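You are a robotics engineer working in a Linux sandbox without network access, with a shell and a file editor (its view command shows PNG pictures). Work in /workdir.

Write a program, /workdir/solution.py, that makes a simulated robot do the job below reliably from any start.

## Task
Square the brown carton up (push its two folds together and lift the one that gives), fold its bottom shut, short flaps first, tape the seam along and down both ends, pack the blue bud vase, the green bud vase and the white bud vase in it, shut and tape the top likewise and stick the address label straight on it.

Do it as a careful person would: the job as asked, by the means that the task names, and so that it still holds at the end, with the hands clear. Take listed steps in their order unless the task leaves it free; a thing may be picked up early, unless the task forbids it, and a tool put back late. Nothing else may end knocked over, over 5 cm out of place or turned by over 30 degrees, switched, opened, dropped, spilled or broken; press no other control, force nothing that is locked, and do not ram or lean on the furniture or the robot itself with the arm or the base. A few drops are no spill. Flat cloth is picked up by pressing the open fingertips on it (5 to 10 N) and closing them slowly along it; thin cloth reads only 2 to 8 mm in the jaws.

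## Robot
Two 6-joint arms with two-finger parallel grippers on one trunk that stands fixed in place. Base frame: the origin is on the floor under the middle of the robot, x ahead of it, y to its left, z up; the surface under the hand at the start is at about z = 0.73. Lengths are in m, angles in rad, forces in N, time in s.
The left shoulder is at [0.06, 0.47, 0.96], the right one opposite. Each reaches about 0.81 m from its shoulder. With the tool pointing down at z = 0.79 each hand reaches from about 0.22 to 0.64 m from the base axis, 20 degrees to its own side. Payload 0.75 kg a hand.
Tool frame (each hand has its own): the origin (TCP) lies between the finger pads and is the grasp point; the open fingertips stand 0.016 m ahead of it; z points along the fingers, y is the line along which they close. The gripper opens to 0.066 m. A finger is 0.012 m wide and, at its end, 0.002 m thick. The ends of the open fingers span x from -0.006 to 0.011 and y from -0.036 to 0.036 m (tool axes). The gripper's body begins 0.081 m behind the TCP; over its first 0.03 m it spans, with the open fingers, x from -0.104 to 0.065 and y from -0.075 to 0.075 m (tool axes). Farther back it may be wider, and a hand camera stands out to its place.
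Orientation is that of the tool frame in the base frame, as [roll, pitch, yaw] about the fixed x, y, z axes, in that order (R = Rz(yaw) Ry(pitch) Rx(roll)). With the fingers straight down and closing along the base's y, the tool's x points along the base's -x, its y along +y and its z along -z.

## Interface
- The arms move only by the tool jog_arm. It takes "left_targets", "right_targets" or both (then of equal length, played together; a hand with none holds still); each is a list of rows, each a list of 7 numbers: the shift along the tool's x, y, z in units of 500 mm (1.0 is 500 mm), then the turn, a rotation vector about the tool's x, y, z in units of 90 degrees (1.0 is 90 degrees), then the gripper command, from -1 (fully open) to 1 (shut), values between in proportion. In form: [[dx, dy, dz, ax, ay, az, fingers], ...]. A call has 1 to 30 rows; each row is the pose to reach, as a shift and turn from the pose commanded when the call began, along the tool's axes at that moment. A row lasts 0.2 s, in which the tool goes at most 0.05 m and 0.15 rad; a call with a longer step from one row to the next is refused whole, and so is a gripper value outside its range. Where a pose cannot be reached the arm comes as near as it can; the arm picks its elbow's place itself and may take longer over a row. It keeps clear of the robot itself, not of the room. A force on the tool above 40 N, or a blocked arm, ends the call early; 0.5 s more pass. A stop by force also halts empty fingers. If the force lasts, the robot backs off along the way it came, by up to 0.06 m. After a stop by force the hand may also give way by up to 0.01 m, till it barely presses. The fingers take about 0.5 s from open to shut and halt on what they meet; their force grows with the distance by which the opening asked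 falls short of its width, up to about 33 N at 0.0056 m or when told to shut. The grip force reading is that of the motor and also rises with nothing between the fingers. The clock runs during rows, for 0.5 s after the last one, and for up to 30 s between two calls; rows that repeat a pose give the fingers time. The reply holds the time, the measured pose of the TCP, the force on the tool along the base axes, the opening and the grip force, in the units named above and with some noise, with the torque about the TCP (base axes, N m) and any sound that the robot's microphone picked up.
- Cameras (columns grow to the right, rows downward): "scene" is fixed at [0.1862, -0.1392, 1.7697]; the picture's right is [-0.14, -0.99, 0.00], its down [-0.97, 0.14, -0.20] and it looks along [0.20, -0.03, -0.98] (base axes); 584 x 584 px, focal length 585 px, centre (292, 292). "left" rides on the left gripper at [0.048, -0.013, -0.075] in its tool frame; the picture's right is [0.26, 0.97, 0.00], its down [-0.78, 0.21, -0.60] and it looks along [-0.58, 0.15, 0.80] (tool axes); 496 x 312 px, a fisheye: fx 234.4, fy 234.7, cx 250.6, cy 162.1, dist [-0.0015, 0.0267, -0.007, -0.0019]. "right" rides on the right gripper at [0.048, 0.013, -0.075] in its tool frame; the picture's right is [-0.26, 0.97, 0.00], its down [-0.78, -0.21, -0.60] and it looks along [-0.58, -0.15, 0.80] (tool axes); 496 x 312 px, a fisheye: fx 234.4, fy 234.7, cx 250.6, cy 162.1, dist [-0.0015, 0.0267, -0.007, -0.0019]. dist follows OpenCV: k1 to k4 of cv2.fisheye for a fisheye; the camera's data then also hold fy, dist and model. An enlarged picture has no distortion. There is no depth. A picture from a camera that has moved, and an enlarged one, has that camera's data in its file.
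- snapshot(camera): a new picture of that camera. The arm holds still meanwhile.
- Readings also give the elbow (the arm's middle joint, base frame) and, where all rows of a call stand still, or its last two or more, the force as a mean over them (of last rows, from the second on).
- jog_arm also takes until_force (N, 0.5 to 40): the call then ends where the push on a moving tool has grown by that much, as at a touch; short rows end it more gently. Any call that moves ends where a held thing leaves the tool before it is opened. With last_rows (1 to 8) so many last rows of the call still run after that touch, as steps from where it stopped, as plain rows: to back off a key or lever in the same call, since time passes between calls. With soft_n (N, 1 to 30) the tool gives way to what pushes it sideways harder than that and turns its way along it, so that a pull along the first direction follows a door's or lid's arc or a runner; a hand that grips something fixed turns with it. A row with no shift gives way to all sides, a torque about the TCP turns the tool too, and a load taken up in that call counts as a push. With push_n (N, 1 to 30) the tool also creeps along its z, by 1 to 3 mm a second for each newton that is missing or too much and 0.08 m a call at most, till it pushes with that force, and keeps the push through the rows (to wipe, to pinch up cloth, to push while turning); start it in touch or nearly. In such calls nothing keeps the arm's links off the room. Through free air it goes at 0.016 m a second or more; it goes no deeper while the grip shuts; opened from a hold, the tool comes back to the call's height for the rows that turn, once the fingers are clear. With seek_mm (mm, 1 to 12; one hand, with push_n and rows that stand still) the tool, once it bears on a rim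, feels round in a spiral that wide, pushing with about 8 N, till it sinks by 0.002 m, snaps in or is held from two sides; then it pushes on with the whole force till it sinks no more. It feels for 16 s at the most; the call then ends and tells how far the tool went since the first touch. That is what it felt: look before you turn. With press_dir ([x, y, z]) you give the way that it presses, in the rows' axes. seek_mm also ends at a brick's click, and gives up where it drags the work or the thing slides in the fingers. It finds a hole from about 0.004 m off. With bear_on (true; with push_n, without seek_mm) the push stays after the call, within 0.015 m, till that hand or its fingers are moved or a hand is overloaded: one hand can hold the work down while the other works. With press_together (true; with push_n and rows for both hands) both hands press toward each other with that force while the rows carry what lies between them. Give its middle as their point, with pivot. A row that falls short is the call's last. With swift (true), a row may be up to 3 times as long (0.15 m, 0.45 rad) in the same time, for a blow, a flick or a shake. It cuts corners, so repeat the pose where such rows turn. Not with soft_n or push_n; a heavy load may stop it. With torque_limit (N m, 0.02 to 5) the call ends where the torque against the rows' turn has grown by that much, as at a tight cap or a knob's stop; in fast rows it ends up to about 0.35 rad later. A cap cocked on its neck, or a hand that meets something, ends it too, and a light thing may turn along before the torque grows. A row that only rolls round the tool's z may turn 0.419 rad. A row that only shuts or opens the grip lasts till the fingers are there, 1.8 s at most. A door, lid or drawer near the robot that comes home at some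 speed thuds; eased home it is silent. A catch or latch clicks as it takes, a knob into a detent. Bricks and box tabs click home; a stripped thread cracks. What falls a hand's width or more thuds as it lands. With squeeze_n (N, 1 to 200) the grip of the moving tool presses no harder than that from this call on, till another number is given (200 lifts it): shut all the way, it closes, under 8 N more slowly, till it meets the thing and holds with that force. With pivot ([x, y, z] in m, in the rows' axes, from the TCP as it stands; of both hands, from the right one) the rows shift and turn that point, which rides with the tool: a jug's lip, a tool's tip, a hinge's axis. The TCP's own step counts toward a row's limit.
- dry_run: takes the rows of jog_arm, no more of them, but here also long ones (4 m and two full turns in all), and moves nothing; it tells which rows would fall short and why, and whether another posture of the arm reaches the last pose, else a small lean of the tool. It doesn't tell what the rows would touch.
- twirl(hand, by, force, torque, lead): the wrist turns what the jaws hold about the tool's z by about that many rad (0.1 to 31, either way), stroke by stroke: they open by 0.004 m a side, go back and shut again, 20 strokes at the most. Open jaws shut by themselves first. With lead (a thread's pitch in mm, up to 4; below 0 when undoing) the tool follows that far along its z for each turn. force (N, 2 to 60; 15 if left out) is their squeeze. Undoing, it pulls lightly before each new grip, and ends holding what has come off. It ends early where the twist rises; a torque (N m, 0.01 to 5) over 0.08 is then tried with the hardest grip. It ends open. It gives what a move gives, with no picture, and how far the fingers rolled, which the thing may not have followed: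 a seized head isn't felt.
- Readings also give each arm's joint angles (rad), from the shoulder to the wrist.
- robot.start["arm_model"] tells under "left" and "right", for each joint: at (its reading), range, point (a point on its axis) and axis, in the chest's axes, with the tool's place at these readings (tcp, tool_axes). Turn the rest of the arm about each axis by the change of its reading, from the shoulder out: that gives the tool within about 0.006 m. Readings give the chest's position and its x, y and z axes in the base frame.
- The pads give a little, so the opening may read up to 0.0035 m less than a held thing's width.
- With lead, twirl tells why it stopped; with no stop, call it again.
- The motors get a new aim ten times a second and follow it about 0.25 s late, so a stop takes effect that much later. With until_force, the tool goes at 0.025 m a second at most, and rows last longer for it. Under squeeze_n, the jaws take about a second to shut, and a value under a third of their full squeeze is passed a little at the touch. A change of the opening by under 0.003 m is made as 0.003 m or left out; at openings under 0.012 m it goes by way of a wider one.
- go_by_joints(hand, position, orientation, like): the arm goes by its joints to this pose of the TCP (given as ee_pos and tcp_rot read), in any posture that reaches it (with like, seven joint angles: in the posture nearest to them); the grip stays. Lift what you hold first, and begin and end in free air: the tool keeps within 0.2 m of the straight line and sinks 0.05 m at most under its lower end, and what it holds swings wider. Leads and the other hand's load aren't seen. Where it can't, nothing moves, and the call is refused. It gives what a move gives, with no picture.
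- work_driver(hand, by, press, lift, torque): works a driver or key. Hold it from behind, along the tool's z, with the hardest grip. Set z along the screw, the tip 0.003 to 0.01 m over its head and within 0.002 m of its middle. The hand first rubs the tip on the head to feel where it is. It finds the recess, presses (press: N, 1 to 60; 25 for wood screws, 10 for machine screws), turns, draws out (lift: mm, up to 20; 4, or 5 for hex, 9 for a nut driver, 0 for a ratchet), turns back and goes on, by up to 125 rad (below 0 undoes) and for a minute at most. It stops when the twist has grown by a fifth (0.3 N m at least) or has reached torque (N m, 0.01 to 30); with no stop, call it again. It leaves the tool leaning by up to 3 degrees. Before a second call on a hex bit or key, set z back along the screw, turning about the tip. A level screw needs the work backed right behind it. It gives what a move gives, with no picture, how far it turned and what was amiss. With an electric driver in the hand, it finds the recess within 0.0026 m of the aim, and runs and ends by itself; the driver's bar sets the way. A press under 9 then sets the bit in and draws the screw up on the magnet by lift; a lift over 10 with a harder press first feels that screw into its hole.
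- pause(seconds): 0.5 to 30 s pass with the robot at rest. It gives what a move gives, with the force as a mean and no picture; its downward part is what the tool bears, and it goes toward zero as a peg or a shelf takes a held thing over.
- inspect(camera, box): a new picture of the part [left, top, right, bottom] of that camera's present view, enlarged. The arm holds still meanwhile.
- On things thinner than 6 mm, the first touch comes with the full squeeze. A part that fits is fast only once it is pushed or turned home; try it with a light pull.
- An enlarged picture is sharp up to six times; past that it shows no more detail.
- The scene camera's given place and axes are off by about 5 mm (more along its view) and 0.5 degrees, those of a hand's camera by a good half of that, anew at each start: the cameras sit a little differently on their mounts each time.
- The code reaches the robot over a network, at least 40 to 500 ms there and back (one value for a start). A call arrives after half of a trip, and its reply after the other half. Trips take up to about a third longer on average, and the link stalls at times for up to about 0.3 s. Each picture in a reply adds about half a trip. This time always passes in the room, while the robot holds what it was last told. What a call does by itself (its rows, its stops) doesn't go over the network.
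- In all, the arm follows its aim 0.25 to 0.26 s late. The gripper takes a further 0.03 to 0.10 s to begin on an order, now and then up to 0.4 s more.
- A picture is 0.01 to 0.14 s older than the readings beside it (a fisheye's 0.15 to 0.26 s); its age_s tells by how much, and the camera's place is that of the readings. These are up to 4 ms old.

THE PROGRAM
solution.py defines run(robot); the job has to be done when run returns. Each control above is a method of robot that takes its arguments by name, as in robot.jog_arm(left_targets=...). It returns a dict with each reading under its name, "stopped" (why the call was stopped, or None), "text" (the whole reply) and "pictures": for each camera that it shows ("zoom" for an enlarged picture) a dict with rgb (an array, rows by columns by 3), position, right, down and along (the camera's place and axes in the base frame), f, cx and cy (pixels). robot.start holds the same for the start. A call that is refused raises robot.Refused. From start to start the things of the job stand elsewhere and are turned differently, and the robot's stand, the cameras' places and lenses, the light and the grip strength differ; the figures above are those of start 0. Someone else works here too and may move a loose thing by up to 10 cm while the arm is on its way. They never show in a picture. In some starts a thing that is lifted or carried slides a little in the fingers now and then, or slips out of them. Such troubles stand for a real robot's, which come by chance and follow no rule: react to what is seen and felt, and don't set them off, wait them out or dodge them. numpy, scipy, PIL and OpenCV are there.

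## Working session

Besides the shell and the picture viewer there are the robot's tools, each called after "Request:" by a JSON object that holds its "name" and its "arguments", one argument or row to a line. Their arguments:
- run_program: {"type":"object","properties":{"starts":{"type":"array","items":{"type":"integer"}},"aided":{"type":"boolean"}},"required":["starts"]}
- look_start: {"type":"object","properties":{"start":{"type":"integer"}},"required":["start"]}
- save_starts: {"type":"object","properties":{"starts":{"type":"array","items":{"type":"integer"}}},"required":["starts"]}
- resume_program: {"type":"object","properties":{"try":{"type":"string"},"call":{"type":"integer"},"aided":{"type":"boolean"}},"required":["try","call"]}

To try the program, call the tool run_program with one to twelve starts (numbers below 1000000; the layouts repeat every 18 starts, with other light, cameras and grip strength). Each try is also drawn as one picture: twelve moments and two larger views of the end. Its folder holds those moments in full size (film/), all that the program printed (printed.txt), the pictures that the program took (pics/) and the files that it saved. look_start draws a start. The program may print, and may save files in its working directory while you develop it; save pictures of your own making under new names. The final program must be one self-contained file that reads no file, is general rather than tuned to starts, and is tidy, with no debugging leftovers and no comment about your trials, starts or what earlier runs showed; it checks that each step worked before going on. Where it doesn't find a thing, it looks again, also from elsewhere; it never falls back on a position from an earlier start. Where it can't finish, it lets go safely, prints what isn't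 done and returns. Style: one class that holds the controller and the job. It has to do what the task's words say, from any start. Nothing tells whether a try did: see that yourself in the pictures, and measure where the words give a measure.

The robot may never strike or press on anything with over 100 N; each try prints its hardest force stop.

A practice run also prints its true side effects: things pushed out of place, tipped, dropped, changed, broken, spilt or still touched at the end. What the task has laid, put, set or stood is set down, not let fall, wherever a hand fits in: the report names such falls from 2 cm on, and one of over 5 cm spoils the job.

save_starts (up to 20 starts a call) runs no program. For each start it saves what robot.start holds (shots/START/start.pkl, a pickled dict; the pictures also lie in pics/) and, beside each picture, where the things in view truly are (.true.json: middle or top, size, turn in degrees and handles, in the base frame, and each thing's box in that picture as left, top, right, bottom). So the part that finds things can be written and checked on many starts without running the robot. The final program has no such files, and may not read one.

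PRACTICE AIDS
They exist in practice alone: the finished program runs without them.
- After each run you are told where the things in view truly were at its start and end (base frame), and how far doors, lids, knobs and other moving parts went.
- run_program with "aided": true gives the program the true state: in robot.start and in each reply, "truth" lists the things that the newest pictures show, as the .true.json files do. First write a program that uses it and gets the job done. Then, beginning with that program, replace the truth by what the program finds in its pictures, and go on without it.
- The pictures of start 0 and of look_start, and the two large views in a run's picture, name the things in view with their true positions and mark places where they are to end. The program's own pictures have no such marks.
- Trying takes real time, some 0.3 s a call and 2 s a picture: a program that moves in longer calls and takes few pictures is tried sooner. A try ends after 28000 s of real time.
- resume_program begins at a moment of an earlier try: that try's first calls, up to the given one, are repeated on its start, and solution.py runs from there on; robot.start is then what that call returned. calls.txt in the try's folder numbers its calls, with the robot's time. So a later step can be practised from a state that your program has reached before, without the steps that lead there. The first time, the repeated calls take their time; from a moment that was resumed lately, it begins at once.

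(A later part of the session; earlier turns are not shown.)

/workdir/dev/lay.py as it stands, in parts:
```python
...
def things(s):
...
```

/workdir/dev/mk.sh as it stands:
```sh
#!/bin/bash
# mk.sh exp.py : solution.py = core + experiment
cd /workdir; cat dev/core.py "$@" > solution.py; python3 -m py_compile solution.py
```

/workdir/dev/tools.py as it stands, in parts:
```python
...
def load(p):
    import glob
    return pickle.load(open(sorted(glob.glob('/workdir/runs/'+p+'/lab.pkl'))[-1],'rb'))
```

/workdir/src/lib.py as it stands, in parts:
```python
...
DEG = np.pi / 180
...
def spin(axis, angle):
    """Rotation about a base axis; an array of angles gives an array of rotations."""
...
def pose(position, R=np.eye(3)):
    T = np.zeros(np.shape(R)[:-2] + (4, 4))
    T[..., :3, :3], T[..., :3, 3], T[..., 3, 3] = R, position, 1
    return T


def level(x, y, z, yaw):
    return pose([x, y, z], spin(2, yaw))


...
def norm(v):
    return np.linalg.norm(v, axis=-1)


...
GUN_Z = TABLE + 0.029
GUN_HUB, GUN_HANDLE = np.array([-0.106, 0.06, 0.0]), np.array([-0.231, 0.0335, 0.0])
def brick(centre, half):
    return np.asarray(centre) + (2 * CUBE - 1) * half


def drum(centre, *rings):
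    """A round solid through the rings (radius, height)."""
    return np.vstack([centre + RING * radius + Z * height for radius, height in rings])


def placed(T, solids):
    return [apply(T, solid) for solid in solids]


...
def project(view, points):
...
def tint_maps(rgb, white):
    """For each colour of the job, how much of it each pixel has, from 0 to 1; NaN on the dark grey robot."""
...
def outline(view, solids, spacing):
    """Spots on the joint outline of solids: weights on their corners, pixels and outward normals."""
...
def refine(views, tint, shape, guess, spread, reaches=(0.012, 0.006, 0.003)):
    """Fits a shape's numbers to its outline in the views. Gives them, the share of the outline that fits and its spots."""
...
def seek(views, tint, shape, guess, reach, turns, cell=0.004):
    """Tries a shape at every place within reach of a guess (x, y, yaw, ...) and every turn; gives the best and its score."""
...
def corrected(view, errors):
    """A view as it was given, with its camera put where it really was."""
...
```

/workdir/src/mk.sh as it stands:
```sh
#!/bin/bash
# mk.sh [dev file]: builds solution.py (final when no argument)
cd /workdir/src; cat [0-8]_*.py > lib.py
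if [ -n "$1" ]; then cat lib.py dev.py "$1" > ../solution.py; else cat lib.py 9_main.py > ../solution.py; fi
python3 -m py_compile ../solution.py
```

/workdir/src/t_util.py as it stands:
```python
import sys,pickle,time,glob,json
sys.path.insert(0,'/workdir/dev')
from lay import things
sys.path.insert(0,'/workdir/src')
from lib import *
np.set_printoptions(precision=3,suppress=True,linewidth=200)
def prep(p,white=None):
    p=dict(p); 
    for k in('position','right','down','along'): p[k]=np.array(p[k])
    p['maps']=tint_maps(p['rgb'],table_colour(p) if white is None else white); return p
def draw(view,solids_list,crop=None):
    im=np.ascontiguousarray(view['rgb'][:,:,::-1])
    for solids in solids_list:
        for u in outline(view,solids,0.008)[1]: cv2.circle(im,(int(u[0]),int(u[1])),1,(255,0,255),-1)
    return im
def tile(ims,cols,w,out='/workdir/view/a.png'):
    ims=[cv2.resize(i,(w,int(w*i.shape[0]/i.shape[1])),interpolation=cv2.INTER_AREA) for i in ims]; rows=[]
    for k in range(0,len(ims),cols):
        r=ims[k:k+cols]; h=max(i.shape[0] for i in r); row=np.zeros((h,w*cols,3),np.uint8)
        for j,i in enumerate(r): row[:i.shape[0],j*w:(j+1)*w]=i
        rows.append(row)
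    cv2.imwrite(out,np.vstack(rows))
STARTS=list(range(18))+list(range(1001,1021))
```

Request:
{"name": "run_program", "arguments": {
  "starts": [3,11,7,14],
  "aided": true
}}

```text
start 3: the program ran to its end; ended at 86 s after 64 calls; force stops 0; side effects: none; picture: runs/068_start3/film.png
truly, at the start (base frame, m): bud vase middle [0.38, 0.05, 0.777], turned 71.0 degrees; brown carton inside top [0.447, -0.244, 0.798], turned -109.0 degrees; bud vase middle [0.356, -0.044, 0.777], turned 71.0 degrees; bud vase middle [0.447, -0.019, 0.777], turned 71.0 degrees; address label middle [0.59, 0.017, 0.805], turned -110.0 degrees; brown carton back bottom flap middle [0.368, -0.354, 0.74], turned to 0.0 degrees (shut 90.0, open 0.0); brown carton back wall middle [0.445, -0.38, 0.74], turned to 178.0 degrees (shut 90.0, open 0.0); brown carton front bottom flap middle [0.41, -0.231, 0.732], turned to 0.0 degrees (shut 90.0, open 0.0); brown carton left bottom flap middle [0.425, -0.199, 0.738], turned to 0.0 degrees (shut 90.0, open 0.0); brown carton left wall middle [0.498, -0.224, 0.738], turned to 2.0 degrees (shut 90.0, open 0.0); brown carton back top flap middle [0.522, -0.407, 0.74], turned to 0.0 degrees (shut 90.0, open 0.0); brown carton front top flap middle [0.564, -0.284, 0.732], turned to 0.0 degrees (shut 90.0, open 0.0); brown carton left top flap middle [0.571, -0.249, 0.738], turned to 0.0 degrees (shut 90.0, open 0.0); vase board middle [0.405, -0.01, 0.736], turned -109.0 degrees; red tape gun middle [0.47, -0.57, 0.759], turned -10.0 degrees
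truly, at the end (base frame, m): brown carton middle [0.487, -0.257, 0.732], turned -109.0 degrees; bud vase middle [0.38, 0.05, 0.777], turned 71.0 degrees; brown carton inside top [0.447, -0.244, 0.798], turned -109.0 degrees; bud vase middle [0.356, -0.044, 0.777], turned 71.0 degrees; bud vase middle [0.447, -0.019, 0.777], turned 71.0 degrees; address label middle [0.59, 0.017, 0.805], turned -110.0 degrees; brown carton back bottom flap middle [0.368, -0.354, 0.74], turned to 0.0 degrees (shut 90.0, open 0.0); brown carton front bottom flap middle [0.41, -0.231, 0.732], turned to 0.0 degrees (shut 90.0, open 0.0); brown carton left bottom flap middle [0.425, -0.199, 0.738], turned to 0.0 degrees (shut 90.0, open 0.0); brown carton back wall middle [0.445, -0.38, 0.74], turned to 178.0 degrees (shut 90.0, open 0.0); brown carton left wall middle [0.498, -0.224, 0.738], turned to 2.0 degrees (shut 90.0, open 0.0); vase board middle [0.405, -0.01, 0.736], turned -109.0 degrees
truly, parts that move: brown carton back bottom flap turns from 90 (shut) to 0 (open) degrees: 0 at the start, 0 to 0 on the way, 0 at the end; brown carton back wall turns from 90 (shut) to 0 (open) degrees: 178 at the start, 178 to 178 on the way, 178 at the end; brown carton front bottom flap turns from 90 (shut) to 0 (open) degrees: 0 at the start, 0 to 0 on the way, 0 at the end; brown carton left bottom flap turns from 90 (shut) to 0 (open) degrees: 0 at the start, 0 to 0 on the way, 0 at the end; brown carton left wall turns from 90 (shut) to 0 (open) degrees: 2 at the start, 2 to 2 on the way, 2 at the end; brown carton back top flap turns from 90 (shut) to 0 (open) degrees: 0 at the start, 0 to 0 on the way, 0 at the end; brown carton front top flap turns from 90 (shut) to 0 (open) degrees: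 0 at the start, 0 to 0 on the way, 0 at the end; brown carton left top flap turns from 90 (shut) to 0 (open) degrees: 0 at the start, 0 to 0 on the way, 0 at the end
n 13 place err [ 6.9 -2.2] 0.1 rms 1.1
left [-1.5 -0.4  0.2  4.  -0.5  0.5] [3.3 4.2 0.2] [ 0.3 -0.1 -0.1]
right [-0.2 -0.1  0.1 -0.3 -2.  -2.8] [ 1.   1.  -2.7] [ 0.   0.1 -0.1]
end 85.6 calls 64 real 47

start 11: the program ran to its end; ended at 112 s after 64 calls; force stops 0; side effects: none; picture: runs/068_start11/film.png
truly, at the start (base frame, m): brown carton middle [0.388, -0.334, 0.732], turned -63.0 degrees; bud vase middle [0.373, 0.011, 0.777], turned -93.0 degrees; brown carton inside top [0.351, -0.353, 0.798], turned -63.0 degrees; bud vase middle [0.371, 0.107, 0.777], turned -93.0 degrees; bud vase middle [0.29, 0.058, 0.777], turned -93.0 degrees; address label middle [0.477, -0.059, 0.805], turned -80.0 degrees; brown carton left wall middle [0.372, -0.302, 0.738], turned to 2.0 degrees (shut 90.0, open 0.0); brown carton left bottom flap middle [0.303, -0.338, 0.738], turned to 0.0 degrees (shut 90.0, open 0.0); vase board middle [0.333, 0.061, 0.736], turned 87.0 degrees; brown carton front bottom flap middle [0.316, -0.371, 0.732], turned to 0.0 degrees (shut 90.0, open 0.0); label feeder middle [0.508, -0.054, 0.767], turned -80.0 degrees; brown carton left top flap middle [0.441, -0.267, 0.738], turned to 0.0 degrees (shut 90.0, open 0.0); brown carton front top flap middle [0.46, -0.296, 0.732], turned to 0.0 degrees (shut 90.0, open 0.0); brown carton back wall middle [0.448, -0.449, 0.74], turned to 178.0 degrees (shut 90.0, open 0.0); brown carton back bottom flap middle [0.376, -0.486, 0.74], turned to 0.0 degrees (shut 90.0, open 0.0); brown carton back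 top flap middle [0.52, -0.412, 0.74], turned to 0.0 degrees (shut 90.0, open 0.0)
truly, at the end (base frame, m): brown carton middle [0.388, -0.334, 0.732], turned -63.0 degrees; bud vase middle [0.373, 0.011, 0.777], turned -93.0 degrees; brown carton inside top [0.351, -0.353, 0.798], turned -63.0 degrees; bud vase middle [0.371, 0.107, 0.777], turned -93.0 degrees; bud vase middle [0.29, 0.058, 0.777], turned -93.0 degrees; address label middle [0.477, -0.059, 0.805], turned -80.0 degrees; brown carton left bottom flap middle [0.303, -0.338, 0.738], turned to 0.0 degrees (shut 90.0, open 0.0); brown carton front bottom flap middle [0.316, -0.371, 0.732], turned to 0.0 degrees (shut 90.0, open 0.0); brown carton left wall middle [0.372, -0.302, 0.738], turned to 2.0 degrees (shut 90.0, open 0.0); vase board middle [0.333, 0.061, 0.736], turned 87.0 degrees; brown carton left top flap middle [0.441, -0.267, 0.738], turned to 0.0 degrees (shut 90.0, open 0.0); brown carton front top flap middle [0.46, -0.296, 0.732], turned to 0.0 degrees (shut 90.0, open 0.0); brown carton back bottom flap middle [0.376, -0.486, 0.74], turned to 0.0 degrees (shut 90.0, open 0.0); brown carton back wall middle [0.448, -0.449, 0.74], turned to 178.0 degrees (shut 90.0, open 0.0)
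truly, parts that move: brown carton left wall turns from 90 (shut) to 0 (open) degrees: 2 at the start, 2 to 2 on the way, 2 at the end; brown carton left bottom flap turns from 90 (shut) to 0 (open) degrees: 0 at the start, 0 to 0 on the way, 0 at the end; brown carton front bottom flap turns from 90 (shut) to 0 (open) degrees: 0 at the start, 0 to 0 on the way, 0 at the end; brown carton left top flap turns from 90 (shut) to 0 (open) degrees: 0 at the start, 0 to 0 on the way, 0 at the end; brown carton front top flap turns from 90 (shut) to 0 (open) degrees: 0 at the start, 0 to 0 on the way, 0 at the end; brown carton back wall turns from 90 (shut) to 0 (open) degrees: 178 at the start, 178 to 178 on the way, 178 at the end; brown carton back bottom flap turns from 90 (shut) to 0 (open) degrees: 0 at the start, 0 to 0 on the way, 0 at the end; brown carton back top flap turns from 90 (shut) to 0 (open) degrees: 0 at the start, 0 to 0 on the way, 0 at the end
n 13 place err [-2.7 -1.4] 0.2 rms 1.3
left [-0.6 -0.1 -0.2  2.7 -0.3 -0.1] [1.6 3.7 0.7] [-0.1 -0.2 -0.1]
right [-1.  -0.  -0.3  2.   1.6 -2.5] [ 2.1  1.  -2. ] [ 0.4  0.1 -0. ]
end 112.1 calls 64 real 56

start 7: the program ran to its end; ended at 104 s after 63 calls; force stops 0; side effects: none; picture: runs/068_start7/film.png
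truly, at the start (base frame, m): bud vase middle [0.431, -0.011, 0.777], turned -81.0 degrees; brown carton inside top [0.354, -0.233, 0.798], turned -107.0 degrees; bud vase middle [0.408, 0.083, 0.777], turned -81.0 degrees; bud vase middle [0.339, 0.018, 0.777], turned -81.0 degrees; address label middle [0.542, -0.048, 0.805], turned -86.0 degrees; brown carton back top flap middle [0.433, -0.394, 0.74], turned to 0.0 degrees (shut 90.0, open 0.0); brown carton back wall middle [0.355, -0.37, 0.74], turned to 178.0 degrees (shut 90.0, open 0.0); brown carton front top flap middle [0.472, -0.27, 0.732], turned to 0.0 degrees (shut 90.0, open 0.0); brown carton left top flap middle [0.479, -0.236, 0.738], turned to 0.0 degrees (shut 90.0, open 0.0); vase board middle [0.381, 0.03, 0.736], turned 99.0 degrees; brown carton left wall middle [0.405, -0.212, 0.738], turned to 2.0 degrees (shut 90.0, open 0.0); brown carton back bottom flap middle [0.278, -0.345, 0.74], turned to 0.0 degrees (shut 90.0, open 0.0); brown carton front bottom flap middle [0.317, -0.221, 0.732], turned to 0.0 degrees (shut 90.0, open 0.0); brown carton left bottom flap middle [0.331, -0.189, 0.738], turned to 0.0 degrees (shut 90.0, open 0.0); leaflet middle [0.723, -0.447, 0.863], turned -91.0 degrees; red tape gun middle [0.433, -0.633, 0.759], turned 11.0 degrees
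truly, at the end (base frame, m): brown carton middle [0.394, -0.246, 0.732], turned -107.0 degrees; bud vase middle [0.431, -0.011, 0.777], turned -81.0 degrees; brown carton inside top [0.354, -0.233, 0.798], turned -107.0 degrees; bud vase middle [0.408, 0.083, 0.777], turned -81.0 degrees; bud vase middle [0.339, 0.018, 0.777], turned -81.0 degrees; address label middle [0.542, -0.048, 0.805], turned -86.0 degrees; brown carton back bottom flap middle [0.278, -0.345, 0.74], turned to 0.0 degrees (shut 90.0, open 0.0); brown carton front bottom flap middle [0.317, -0.221, 0.732], turned to 0.0 degrees (shut 90.0, open 0.0); brown carton left bottom flap middle [0.331, -0.189, 0.738], turned to 0.0 degrees (shut 90.0, open 0.0); brown carton back wall middle [0.355, -0.37, 0.74], turned to 178.0 degrees (shut 90.0, open 0.0); brown carton left wall middle [0.405, -0.212, 0.738], turned to 2.0 degrees (shut 90.0, open 0.0); brown carton back top flap middle [0.433, -0.394, 0.74], turned to 0.0 degrees (shut 90.0, open 0.0); brown carton front top flap middle [0.472, -0.27, 0.732], turned to 0.0 degrees (shut 90.0, open 0.0); brown carton left top flap middle [0.479, -0.236, 0.738], turned to 0.0 degrees (shut 90.0, open 0.0); vase board middle [0.381, 0.03, 0.736], turned 99.0 degrees
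truly, parts that move: brown carton back top flap turns from 90 (shut) to 0 (open) degrees: 0 at the start, 0 to 0 on the way, 0 at the end; brown carton back wall turns from 90 (shut) to 0 (open) degrees: 178 at the start, 178 to 178 on the way, 178 at the end; brown carton front top flap turns from 90 (shut) to 0 (open) degrees: 0 at the start, 0 to 0 on the way, 0 at the end; brown carton left top flap turns from 90 (shut) to 0 (open) degrees: 0 at the start, 0 to 0 on the way, 0 at the end; brown carton left wall turns from 90 (shut) to 0 (open) degrees: 2 at the start, 2 to 2 on the way, 2 at the end; brown carton back bottom flap turns from 90 (shut) to 0 (open) degrees: 0 at the start, 0 to 0 on the way, 0 at the end; brown carton front bottom flap turns from 90 (shut) to 0 (open) degrees: 0 at the start, 0 to 0 on the way, 0 at the end; brown carton left bottom flap turns from 90 (shut) to 0 (open) degrees: 0 at the start, 0 to 0 on the way, 0 at the end
n 13 place err [-1.9 -3.6] -1.6 rms 1.0
left [-0.   0.6 -0.8  1.9 -1.8 -2.1] [-1.6  1.8  3.1] [0.4 0.2 0. ]
right [ 0.1  0.1 -0.3 -1.9  1.3 -4. ] [-1.1  2.4  2.4] [ 0.  -0.2 -0.1]
end 103.6 calls 63 real 52

start 14: the program ran to its end; ended at 88 s after 65 calls; force stops 0; side effects: none; picture: runs/068_start14/film.png
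truly, at the start (base frame, m): bud vase middle [0.329, 0.086, 0.777], turned 81.0 degrees; brown carton inside top [0.441, -0.211, 0.798], turned -85.0 degrees; bud vase middle [0.323, -0.01, 0.777], turned 81.0 degrees; bud vase middle [0.408, 0.031, 0.777], turned 81.0 degrees; address label middle [0.535, 0.09, 0.805], turned -59.0 degrees; vase board middle [0.365, 0.032, 0.736], turned -99.0 degrees; label feeder middle [0.562, 0.107, 0.767], turned -59.0 degrees; brown carton left bottom flap middle [0.403, -0.179, 0.738], turned to 0.0 degrees (shut 90.0, open 0.0); brown carton front bottom flap middle [0.402, -0.214, 0.732], turned to 0.0 degrees (shut 90.0, open 0.0); brown carton left wall middle [0.48, -0.172, 0.738], turned to 2.0 degrees (shut 90.0, open 0.0); brown carton back bottom flap middle [0.413, -0.343, 0.74], turned to 0.0 degrees (shut 90.0, open 0.0); brown carton right bottom flap middle [0.419, -0.378, 0.734], turned to -0.0 degrees (shut 90.0, open 0.0); brown carton back wall middle [0.494, -0.337, 0.74], turned to 178.0 degrees (shut 90.0, open 0.0); brown carton left top flap middle [0.557, -0.166, 0.738], turned to 0.0 degrees (shut 90.0, open 0.0); brown carton front top flap middle [0.564, -0.2, 0.732], turned to 0.0 degrees (shut 90.0, open 0.0)
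truly, at the end (base frame, m): brown carton middle [0.483, -0.207, 0.732], turned -85.0 degrees; bud vase middle [0.329, 0.086, 0.777], turned 81.0 degrees; brown carton inside top [0.441, -0.211, 0.798], turned -85.0 degrees; bud vase middle [0.323, -0.01, 0.777], turned 81.0 degrees; bud vase middle [0.408, 0.031, 0.777], turned 81.0 degrees; address label middle [0.535, 0.09, 0.805], turned -59.0 degrees; brown carton front bottom flap middle [0.402, -0.214, 0.732], turned to 0.0 degrees (shut 90.0, open 0.0); brown carton left bottom flap middle [0.403, -0.179, 0.738], turned to 0.0 degrees (shut 90.0, open 0.0); brown carton back bottom flap middle [0.413, -0.343, 0.74], turned to 0.0 degrees (shut 90.0, open 0.0); brown carton right bottom flap middle [0.419, -0.378, 0.734], turned to -0.0 degrees (shut 90.0, open 0.0); vase board middle [0.365, 0.032, 0.736], turned -99.0 degrees; brown carton left wall middle [0.48, -0.172, 0.738], turned to 2.0 degrees (shut 90.0, open 0.0); brown carton back wall middle [0.494, -0.337, 0.74], turned to 178.0 degrees (shut 90.0, open 0.0)
truly, parts that move: brown carton left bottom flap turns from 90 (shut) to 0 (open) degrees: 0 at the start, 0 to 0 on the way, 0 at the end; brown carton front bottom flap turns from 90 (shut) to 0 (open) degrees: 0 at the start, 0 to 0 on the way, 0 at the end; brown carton left wall turns from 90 (shut) to 0 (open) degrees: 2 at the start, 2 to 2 on the way, 2 at the end; brown carton back bottom flap turns from 90 (shut) to 0 (open) degrees: 0 at the start, 0 to 0 on the way, 0 at the end; brown carton right bottom flap turns from 90 (shut) to 0 (open) degrees: -0 at the start, -0 to -0 on the way, -0 at the end; brown carton back wall turns from 90 (shut) to 0 (open) degrees: 178 at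 the start, 178 to 178 on the way, 178 at the end; brown carton left top flap turns from 90 (shut) to 0 (open) degrees: 0 at the start, 0 to 0 on the way, 0 at the end; brown carton front top flap turns from 90 (shut) to 0 (open) degrees: 0 at the start, 0 to 0 on the way, 0 at the end
n 13 place err [-1.1  2.7] -0.2 rms 0.9
left [-0.6  0.2 -0.4  1.1  1.4 -4.3] [2.2 1.3 1.2] [-0.4 -0.1  0. ]
right [-0.5  0.1 -0.4  2.7  0.7  2.6] [0.2 2.6 1.1] [-0.  -0.3  0. ]
end 88.3 calls 65 real 48
```

```bash
cd /workdir/src; cat >> t_util.py <<'EOF'
def shots(run):
    D=pickle.load(open(f'/workdir/runs/{run}/shots.pkl','rb')); out=[]
    for v in D['shots']:
        v=dict(v); v['maps']=tint_maps(v['rgb'],v['white']); v['raw']=v; out.append(corrected(v,D['errors']))
    return out,D
EOF
cat > t4.py <<'EOF'
from t_util import *
ims=[]
for r in ['067_start8','068_start3','068_start11','068_start7','068_start14']:
    V,D=shots(r); W=[v for v in V if v['tag']!='flat' and v['camera']!='scene']
    ims+=[v['rgb'][:,:,::-1] for v in [W[0],W[2],W[3],W[4]]]
tile(ims,4,380)
EOF
python3 t4.py
```

```text
(no output)
```

View /workdir/view/a.png

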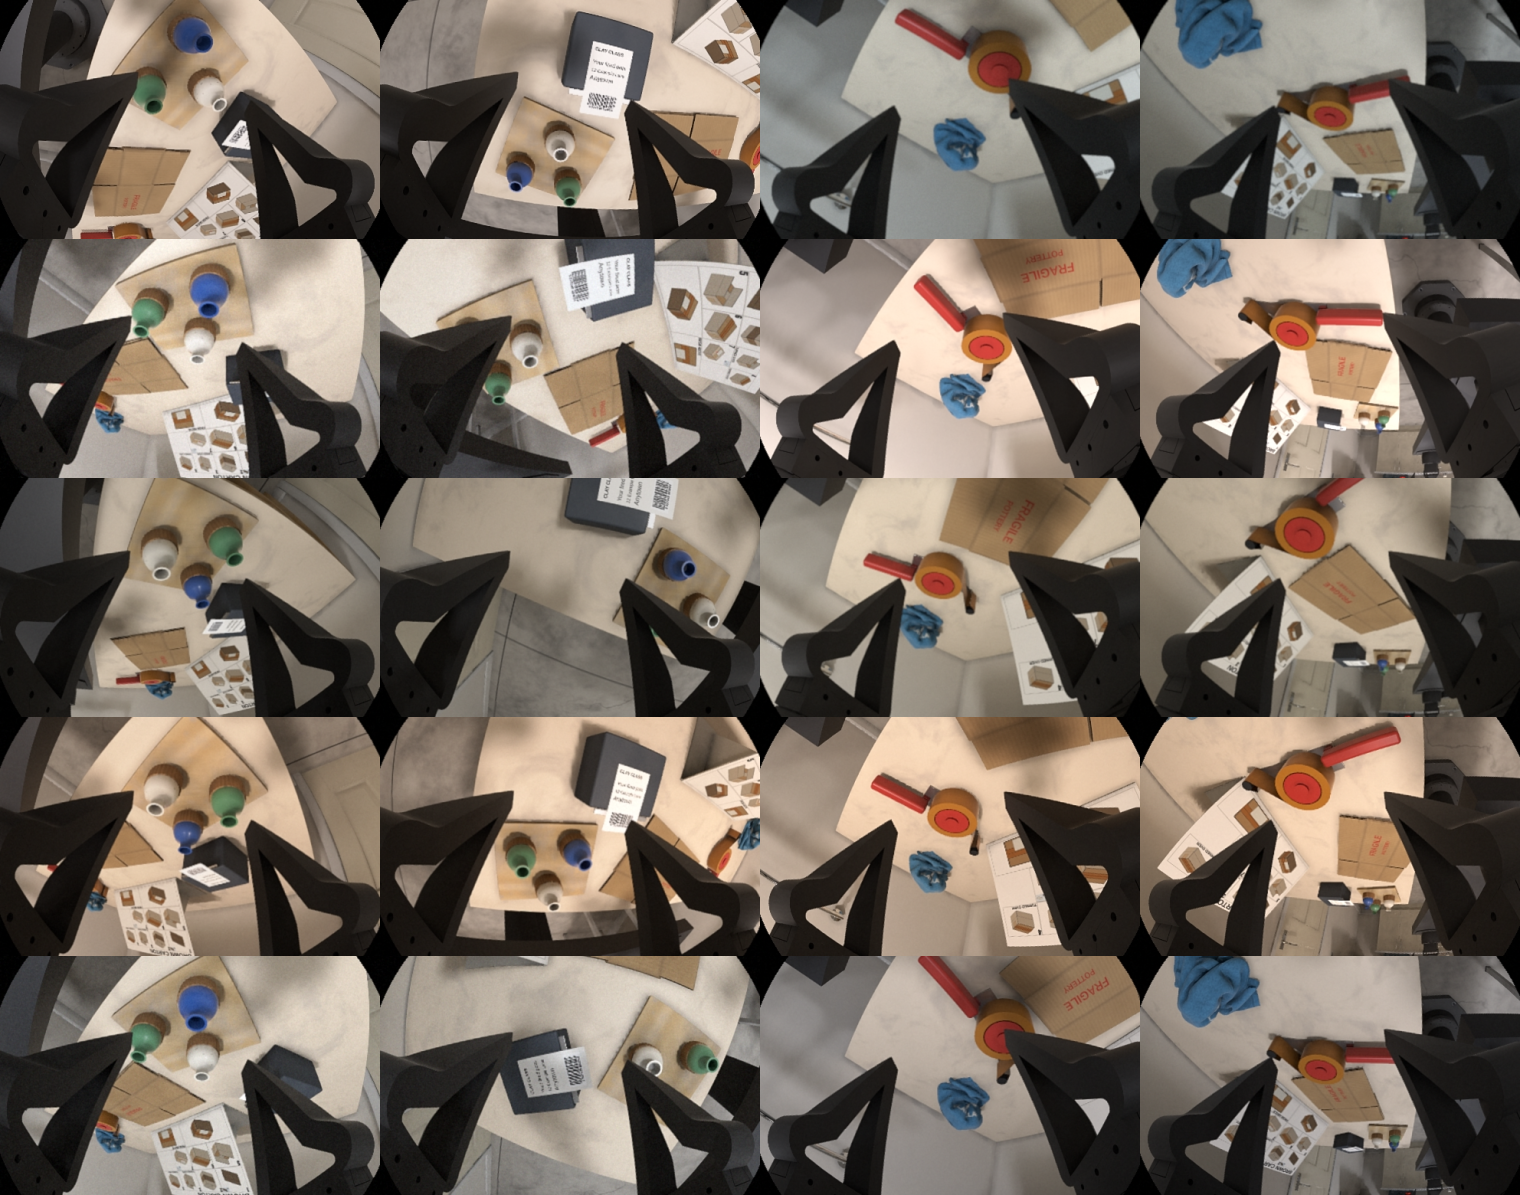

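```bash
cd /workdir/src; cat > t4.py <<'EOF'
from t_util import *
ims=[]
def crop(v,P,half,solids=(),n=300):
    u=project(v,np.array(P)); h=half*v['f']/norm(np.array(P)-v['position']); k=n/(2*h)
    M=np.array([[k,0,-(u[0]-h)*k+k/2-.5],[0,k,-(u[1]-h)*k+k/2-.5]])
    im=cv2.warpAffine(np.ascontiguousarray(v['rgb'][:,:,::-1]),M,(n,n),flags=cv2.INTER_CUBIC)
    for s in solids:
        for p in outline(v,s,0.004)[1]: cv2.circle(im,tuple(((p-(u-h))*k).astype(int).tolist()),1,(255,0,255),-1)
    return im
if __name__=='__main__':
  for r in ['067_start8','068_start11','068_start14']:
    V,D=shots(r); W=[v for v in V if v['tag']=='board']
    T=things(int(r.split('start')[1]))
    for t in T['vases']: ims+=[crop(W[0],t['centre'],0.06,n=250),crop(W[1],t['centre'],0.06,n=250)]
  tile(ims,6,250)
EOF
python3 t4.py
```

```text
(no output)
```

View /workdir/view/a.png

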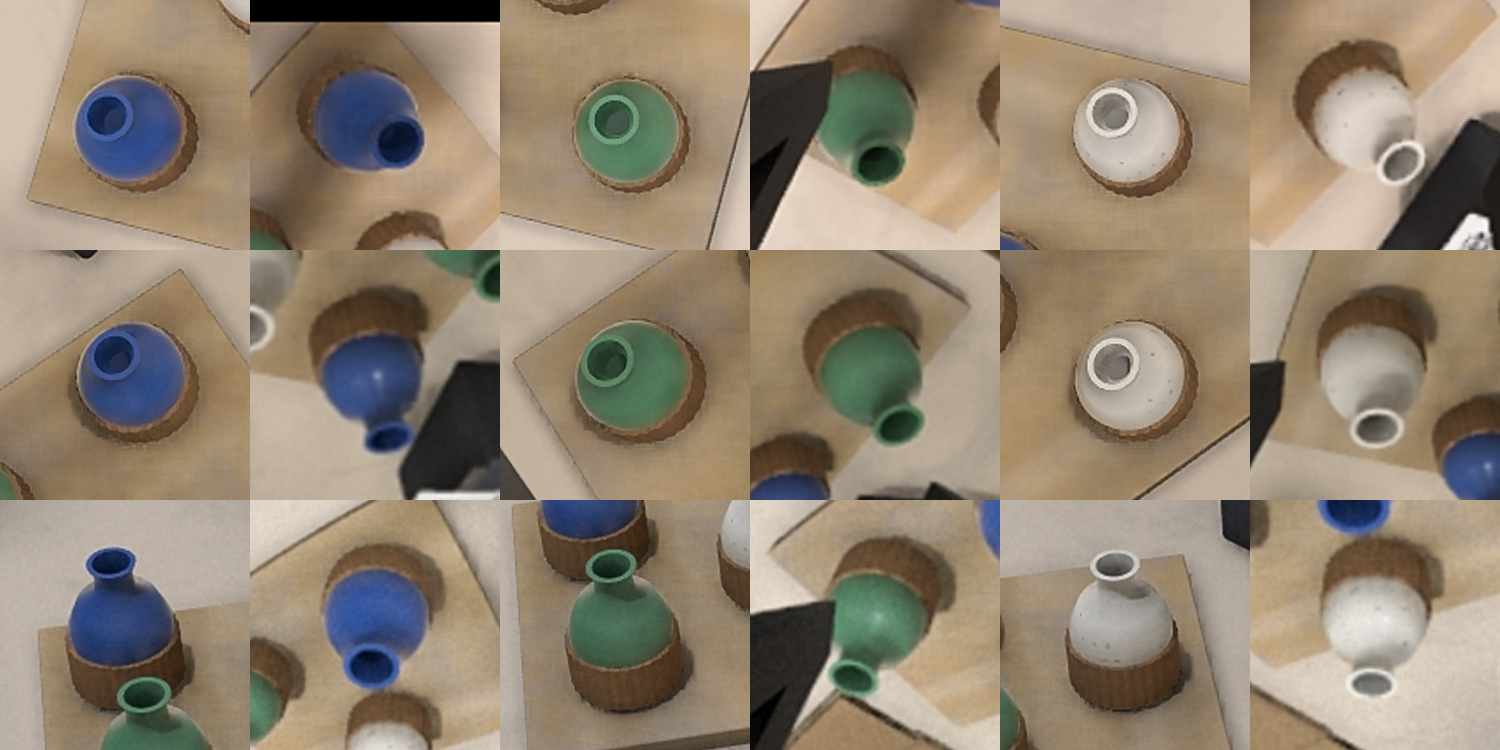

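```bash
cd /workdir/src; cat > t5.py <<'EOF'
from t4 import *
RUNS=['067_start8','068_start3','068_start11','068_start7','068_start14']
ims=[]
for r in RUNS:
    V,D=shots(r); g=D['known']['red tape gun']; yaw=g['yaw']*DEG; c=np.array(g['centre'])-spin(2,yaw)@[-0.1415,0.051,0]
    W=[v for v in V if v['camera']=='right' and norm(v['position']-g['centre'])<0.5]
    p0,sc=seek([v for v in V if v['tag']=='gun'],'red',gun_shape,[0.56,-0.62,0],0.2,np.arange(-40,41,4)*DEG)
    def shape(p): return placed(level(p[0],p[1],GUN_Z,p[2]),[drum(GUN_HUB,(p[3],p[4]-0.003),(p[3],p[4])),brick([p[5],p[6],p[9]],[p[7],p[8],p[10]])])
    p,share,n=refine(W,'red',shape,np.r_[p0,0.035,0.025,-0.231,0.0335,0.063,0.0095,0,0.013],[.02,.02,.1]+[.01]*3+[0.0001]+[0.01]*4,(0.012,0.006,0.003,0.003))
    print(r,len(W),'%.2f'%sc,((p[:2]-c[:2])*1e3).round(1),round((p[2]-yaw)/DEG,1),(p[3:]*1e3).round(1),round(share,2),n)
    ims+=[crop(v,g['centre'],0.2,[shape(p)]) for v in V if v['tag']=='gun'][:1]
for r in RUNS:
    V,D=shots(r); T=things(int(r.split('start')[1])); W=[v for v in V if v['tag'] in('board','label')]
    for t in T['vases']:
        def shape(p): return placed(pose(p[:3]),[drum(0*Z,(p[3],0.025),(p[4],0.032),(p[5],0.042),(p[6],0.051),(0.008,0.056)),drum(0*Z,(p[7],0.056),(p[7],0.064)),drum(0*Z,(p[8],0.0685),(p[8],0.07))])
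        res=[refine(W,c,shape,np.r_[t['centre'][:2],0.742,.0235,.0235,.0205,.0145,.009,.0115],[.01,.01,0.005]+[.003]*6,(0.01,0.005,0.003,0.002))+(c,) for c in('blue','green','white')]
        p,share,n,c=max(res,key=lambda x:x[2]); print(c,((p[:3]-np.r_[t['centre'][:2],0.742])*1e3).round(1),(p[3:]*1e3).round(1),round(share,2),n)
    ims.append(crop(W[1],t['centre'],0.06,[shape(p)]))
tile(ims,5,300)
EOF
python3 t5.py
```

```text
067_start8 7 0.57 [-6.1  2.9] 0.2 [  36.1   28.7 -229.    33.5   62.7    7.6    1.6   13.4] 0.64 245
068_start3 7 0.64 [ 7.8 -0.8] 0.3 [  36.3   26.8 -230.1   33.5   62.6    7.3    1.5   14. ] 0.77 336
068_start11 8 0.57 [-5.4  0. ] 0.2 [  36.3   27.2 -228.8   33.5   61.     7.     2.3   13.5] 0.6 233
068_start7 7 0.64 [-7.2 -6.8] -1.6 [  36.4   26.9 -228.2   33.5   62.8    4.8    2.7   16.1] 0.83 246
068_start14 8 0.52 [1.3 4.7] 0.3 [  36.6   27.4 -229.7   33.5   63.2    8.3    1.3   12.8] 0.64 312
blue [-3.  -0.8 -0.4] [18.4 23.1 21.4 14.5  9.  11.2] 1.0 119
green [-4.9  0.2  0.3] [20.8 22.7 20.3 14.6  9.  10.7] 0.98 124
white [-4.1 -0.2  0.7] [22.7 24.2 23.2 14.5  9.  12.7] 0.9 112
blue [ 5.8 -3.4 -0.6] [22.4 22.9 20.2 14.5  9.  11.2] 0.67 84
green [ 4.5 -1.2  0.5] [20.4 22.6 19.9 14.1  9.1 10.7] 0.98 128
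white [ 5.1 -2.9  1. ] [23.2 24.9 22.  14.5  9.  11.8] 0.77 99
white [-1.  -3.9  0.1] [23.7 26.4 24.4 14.5  9.  15.7] 0.77 124
green [-0.7 -1.9  0.8] [22.7 23.3 20.1 14.2  9.  10.7] 0.79 106
white [-1.6 -1.9  2.5] [23.7 24.6 21.3 14.6  9.  11.5] 0.65 82
blue [ 1.5 -6.6  1.4] [20.7 22.4 20.6 14.9  7.5 10.4] 0.9 123
green [ 4.3 -7.   0.6] [21.  22.4 20.5 12.4  9.1 10.9] 0.98 131
white [ 2.3 -4.9  2.2] [21.8 24.  22.1 14.5  9.3 12.4] 0.63 87
blue [-1.9  1.5  1.9] [22.2 23.2 20.8 14.2  7.9 11. ] 0.74 104
green [-2.4  0.7  1.6] [20.6 23.1 20.9 14.1  8.3 11. ] 0.99 147
white [-1.9  0.3  4.5] [23.9 24.4 21.5 15.6 10.  12.2] 0.68 97
```

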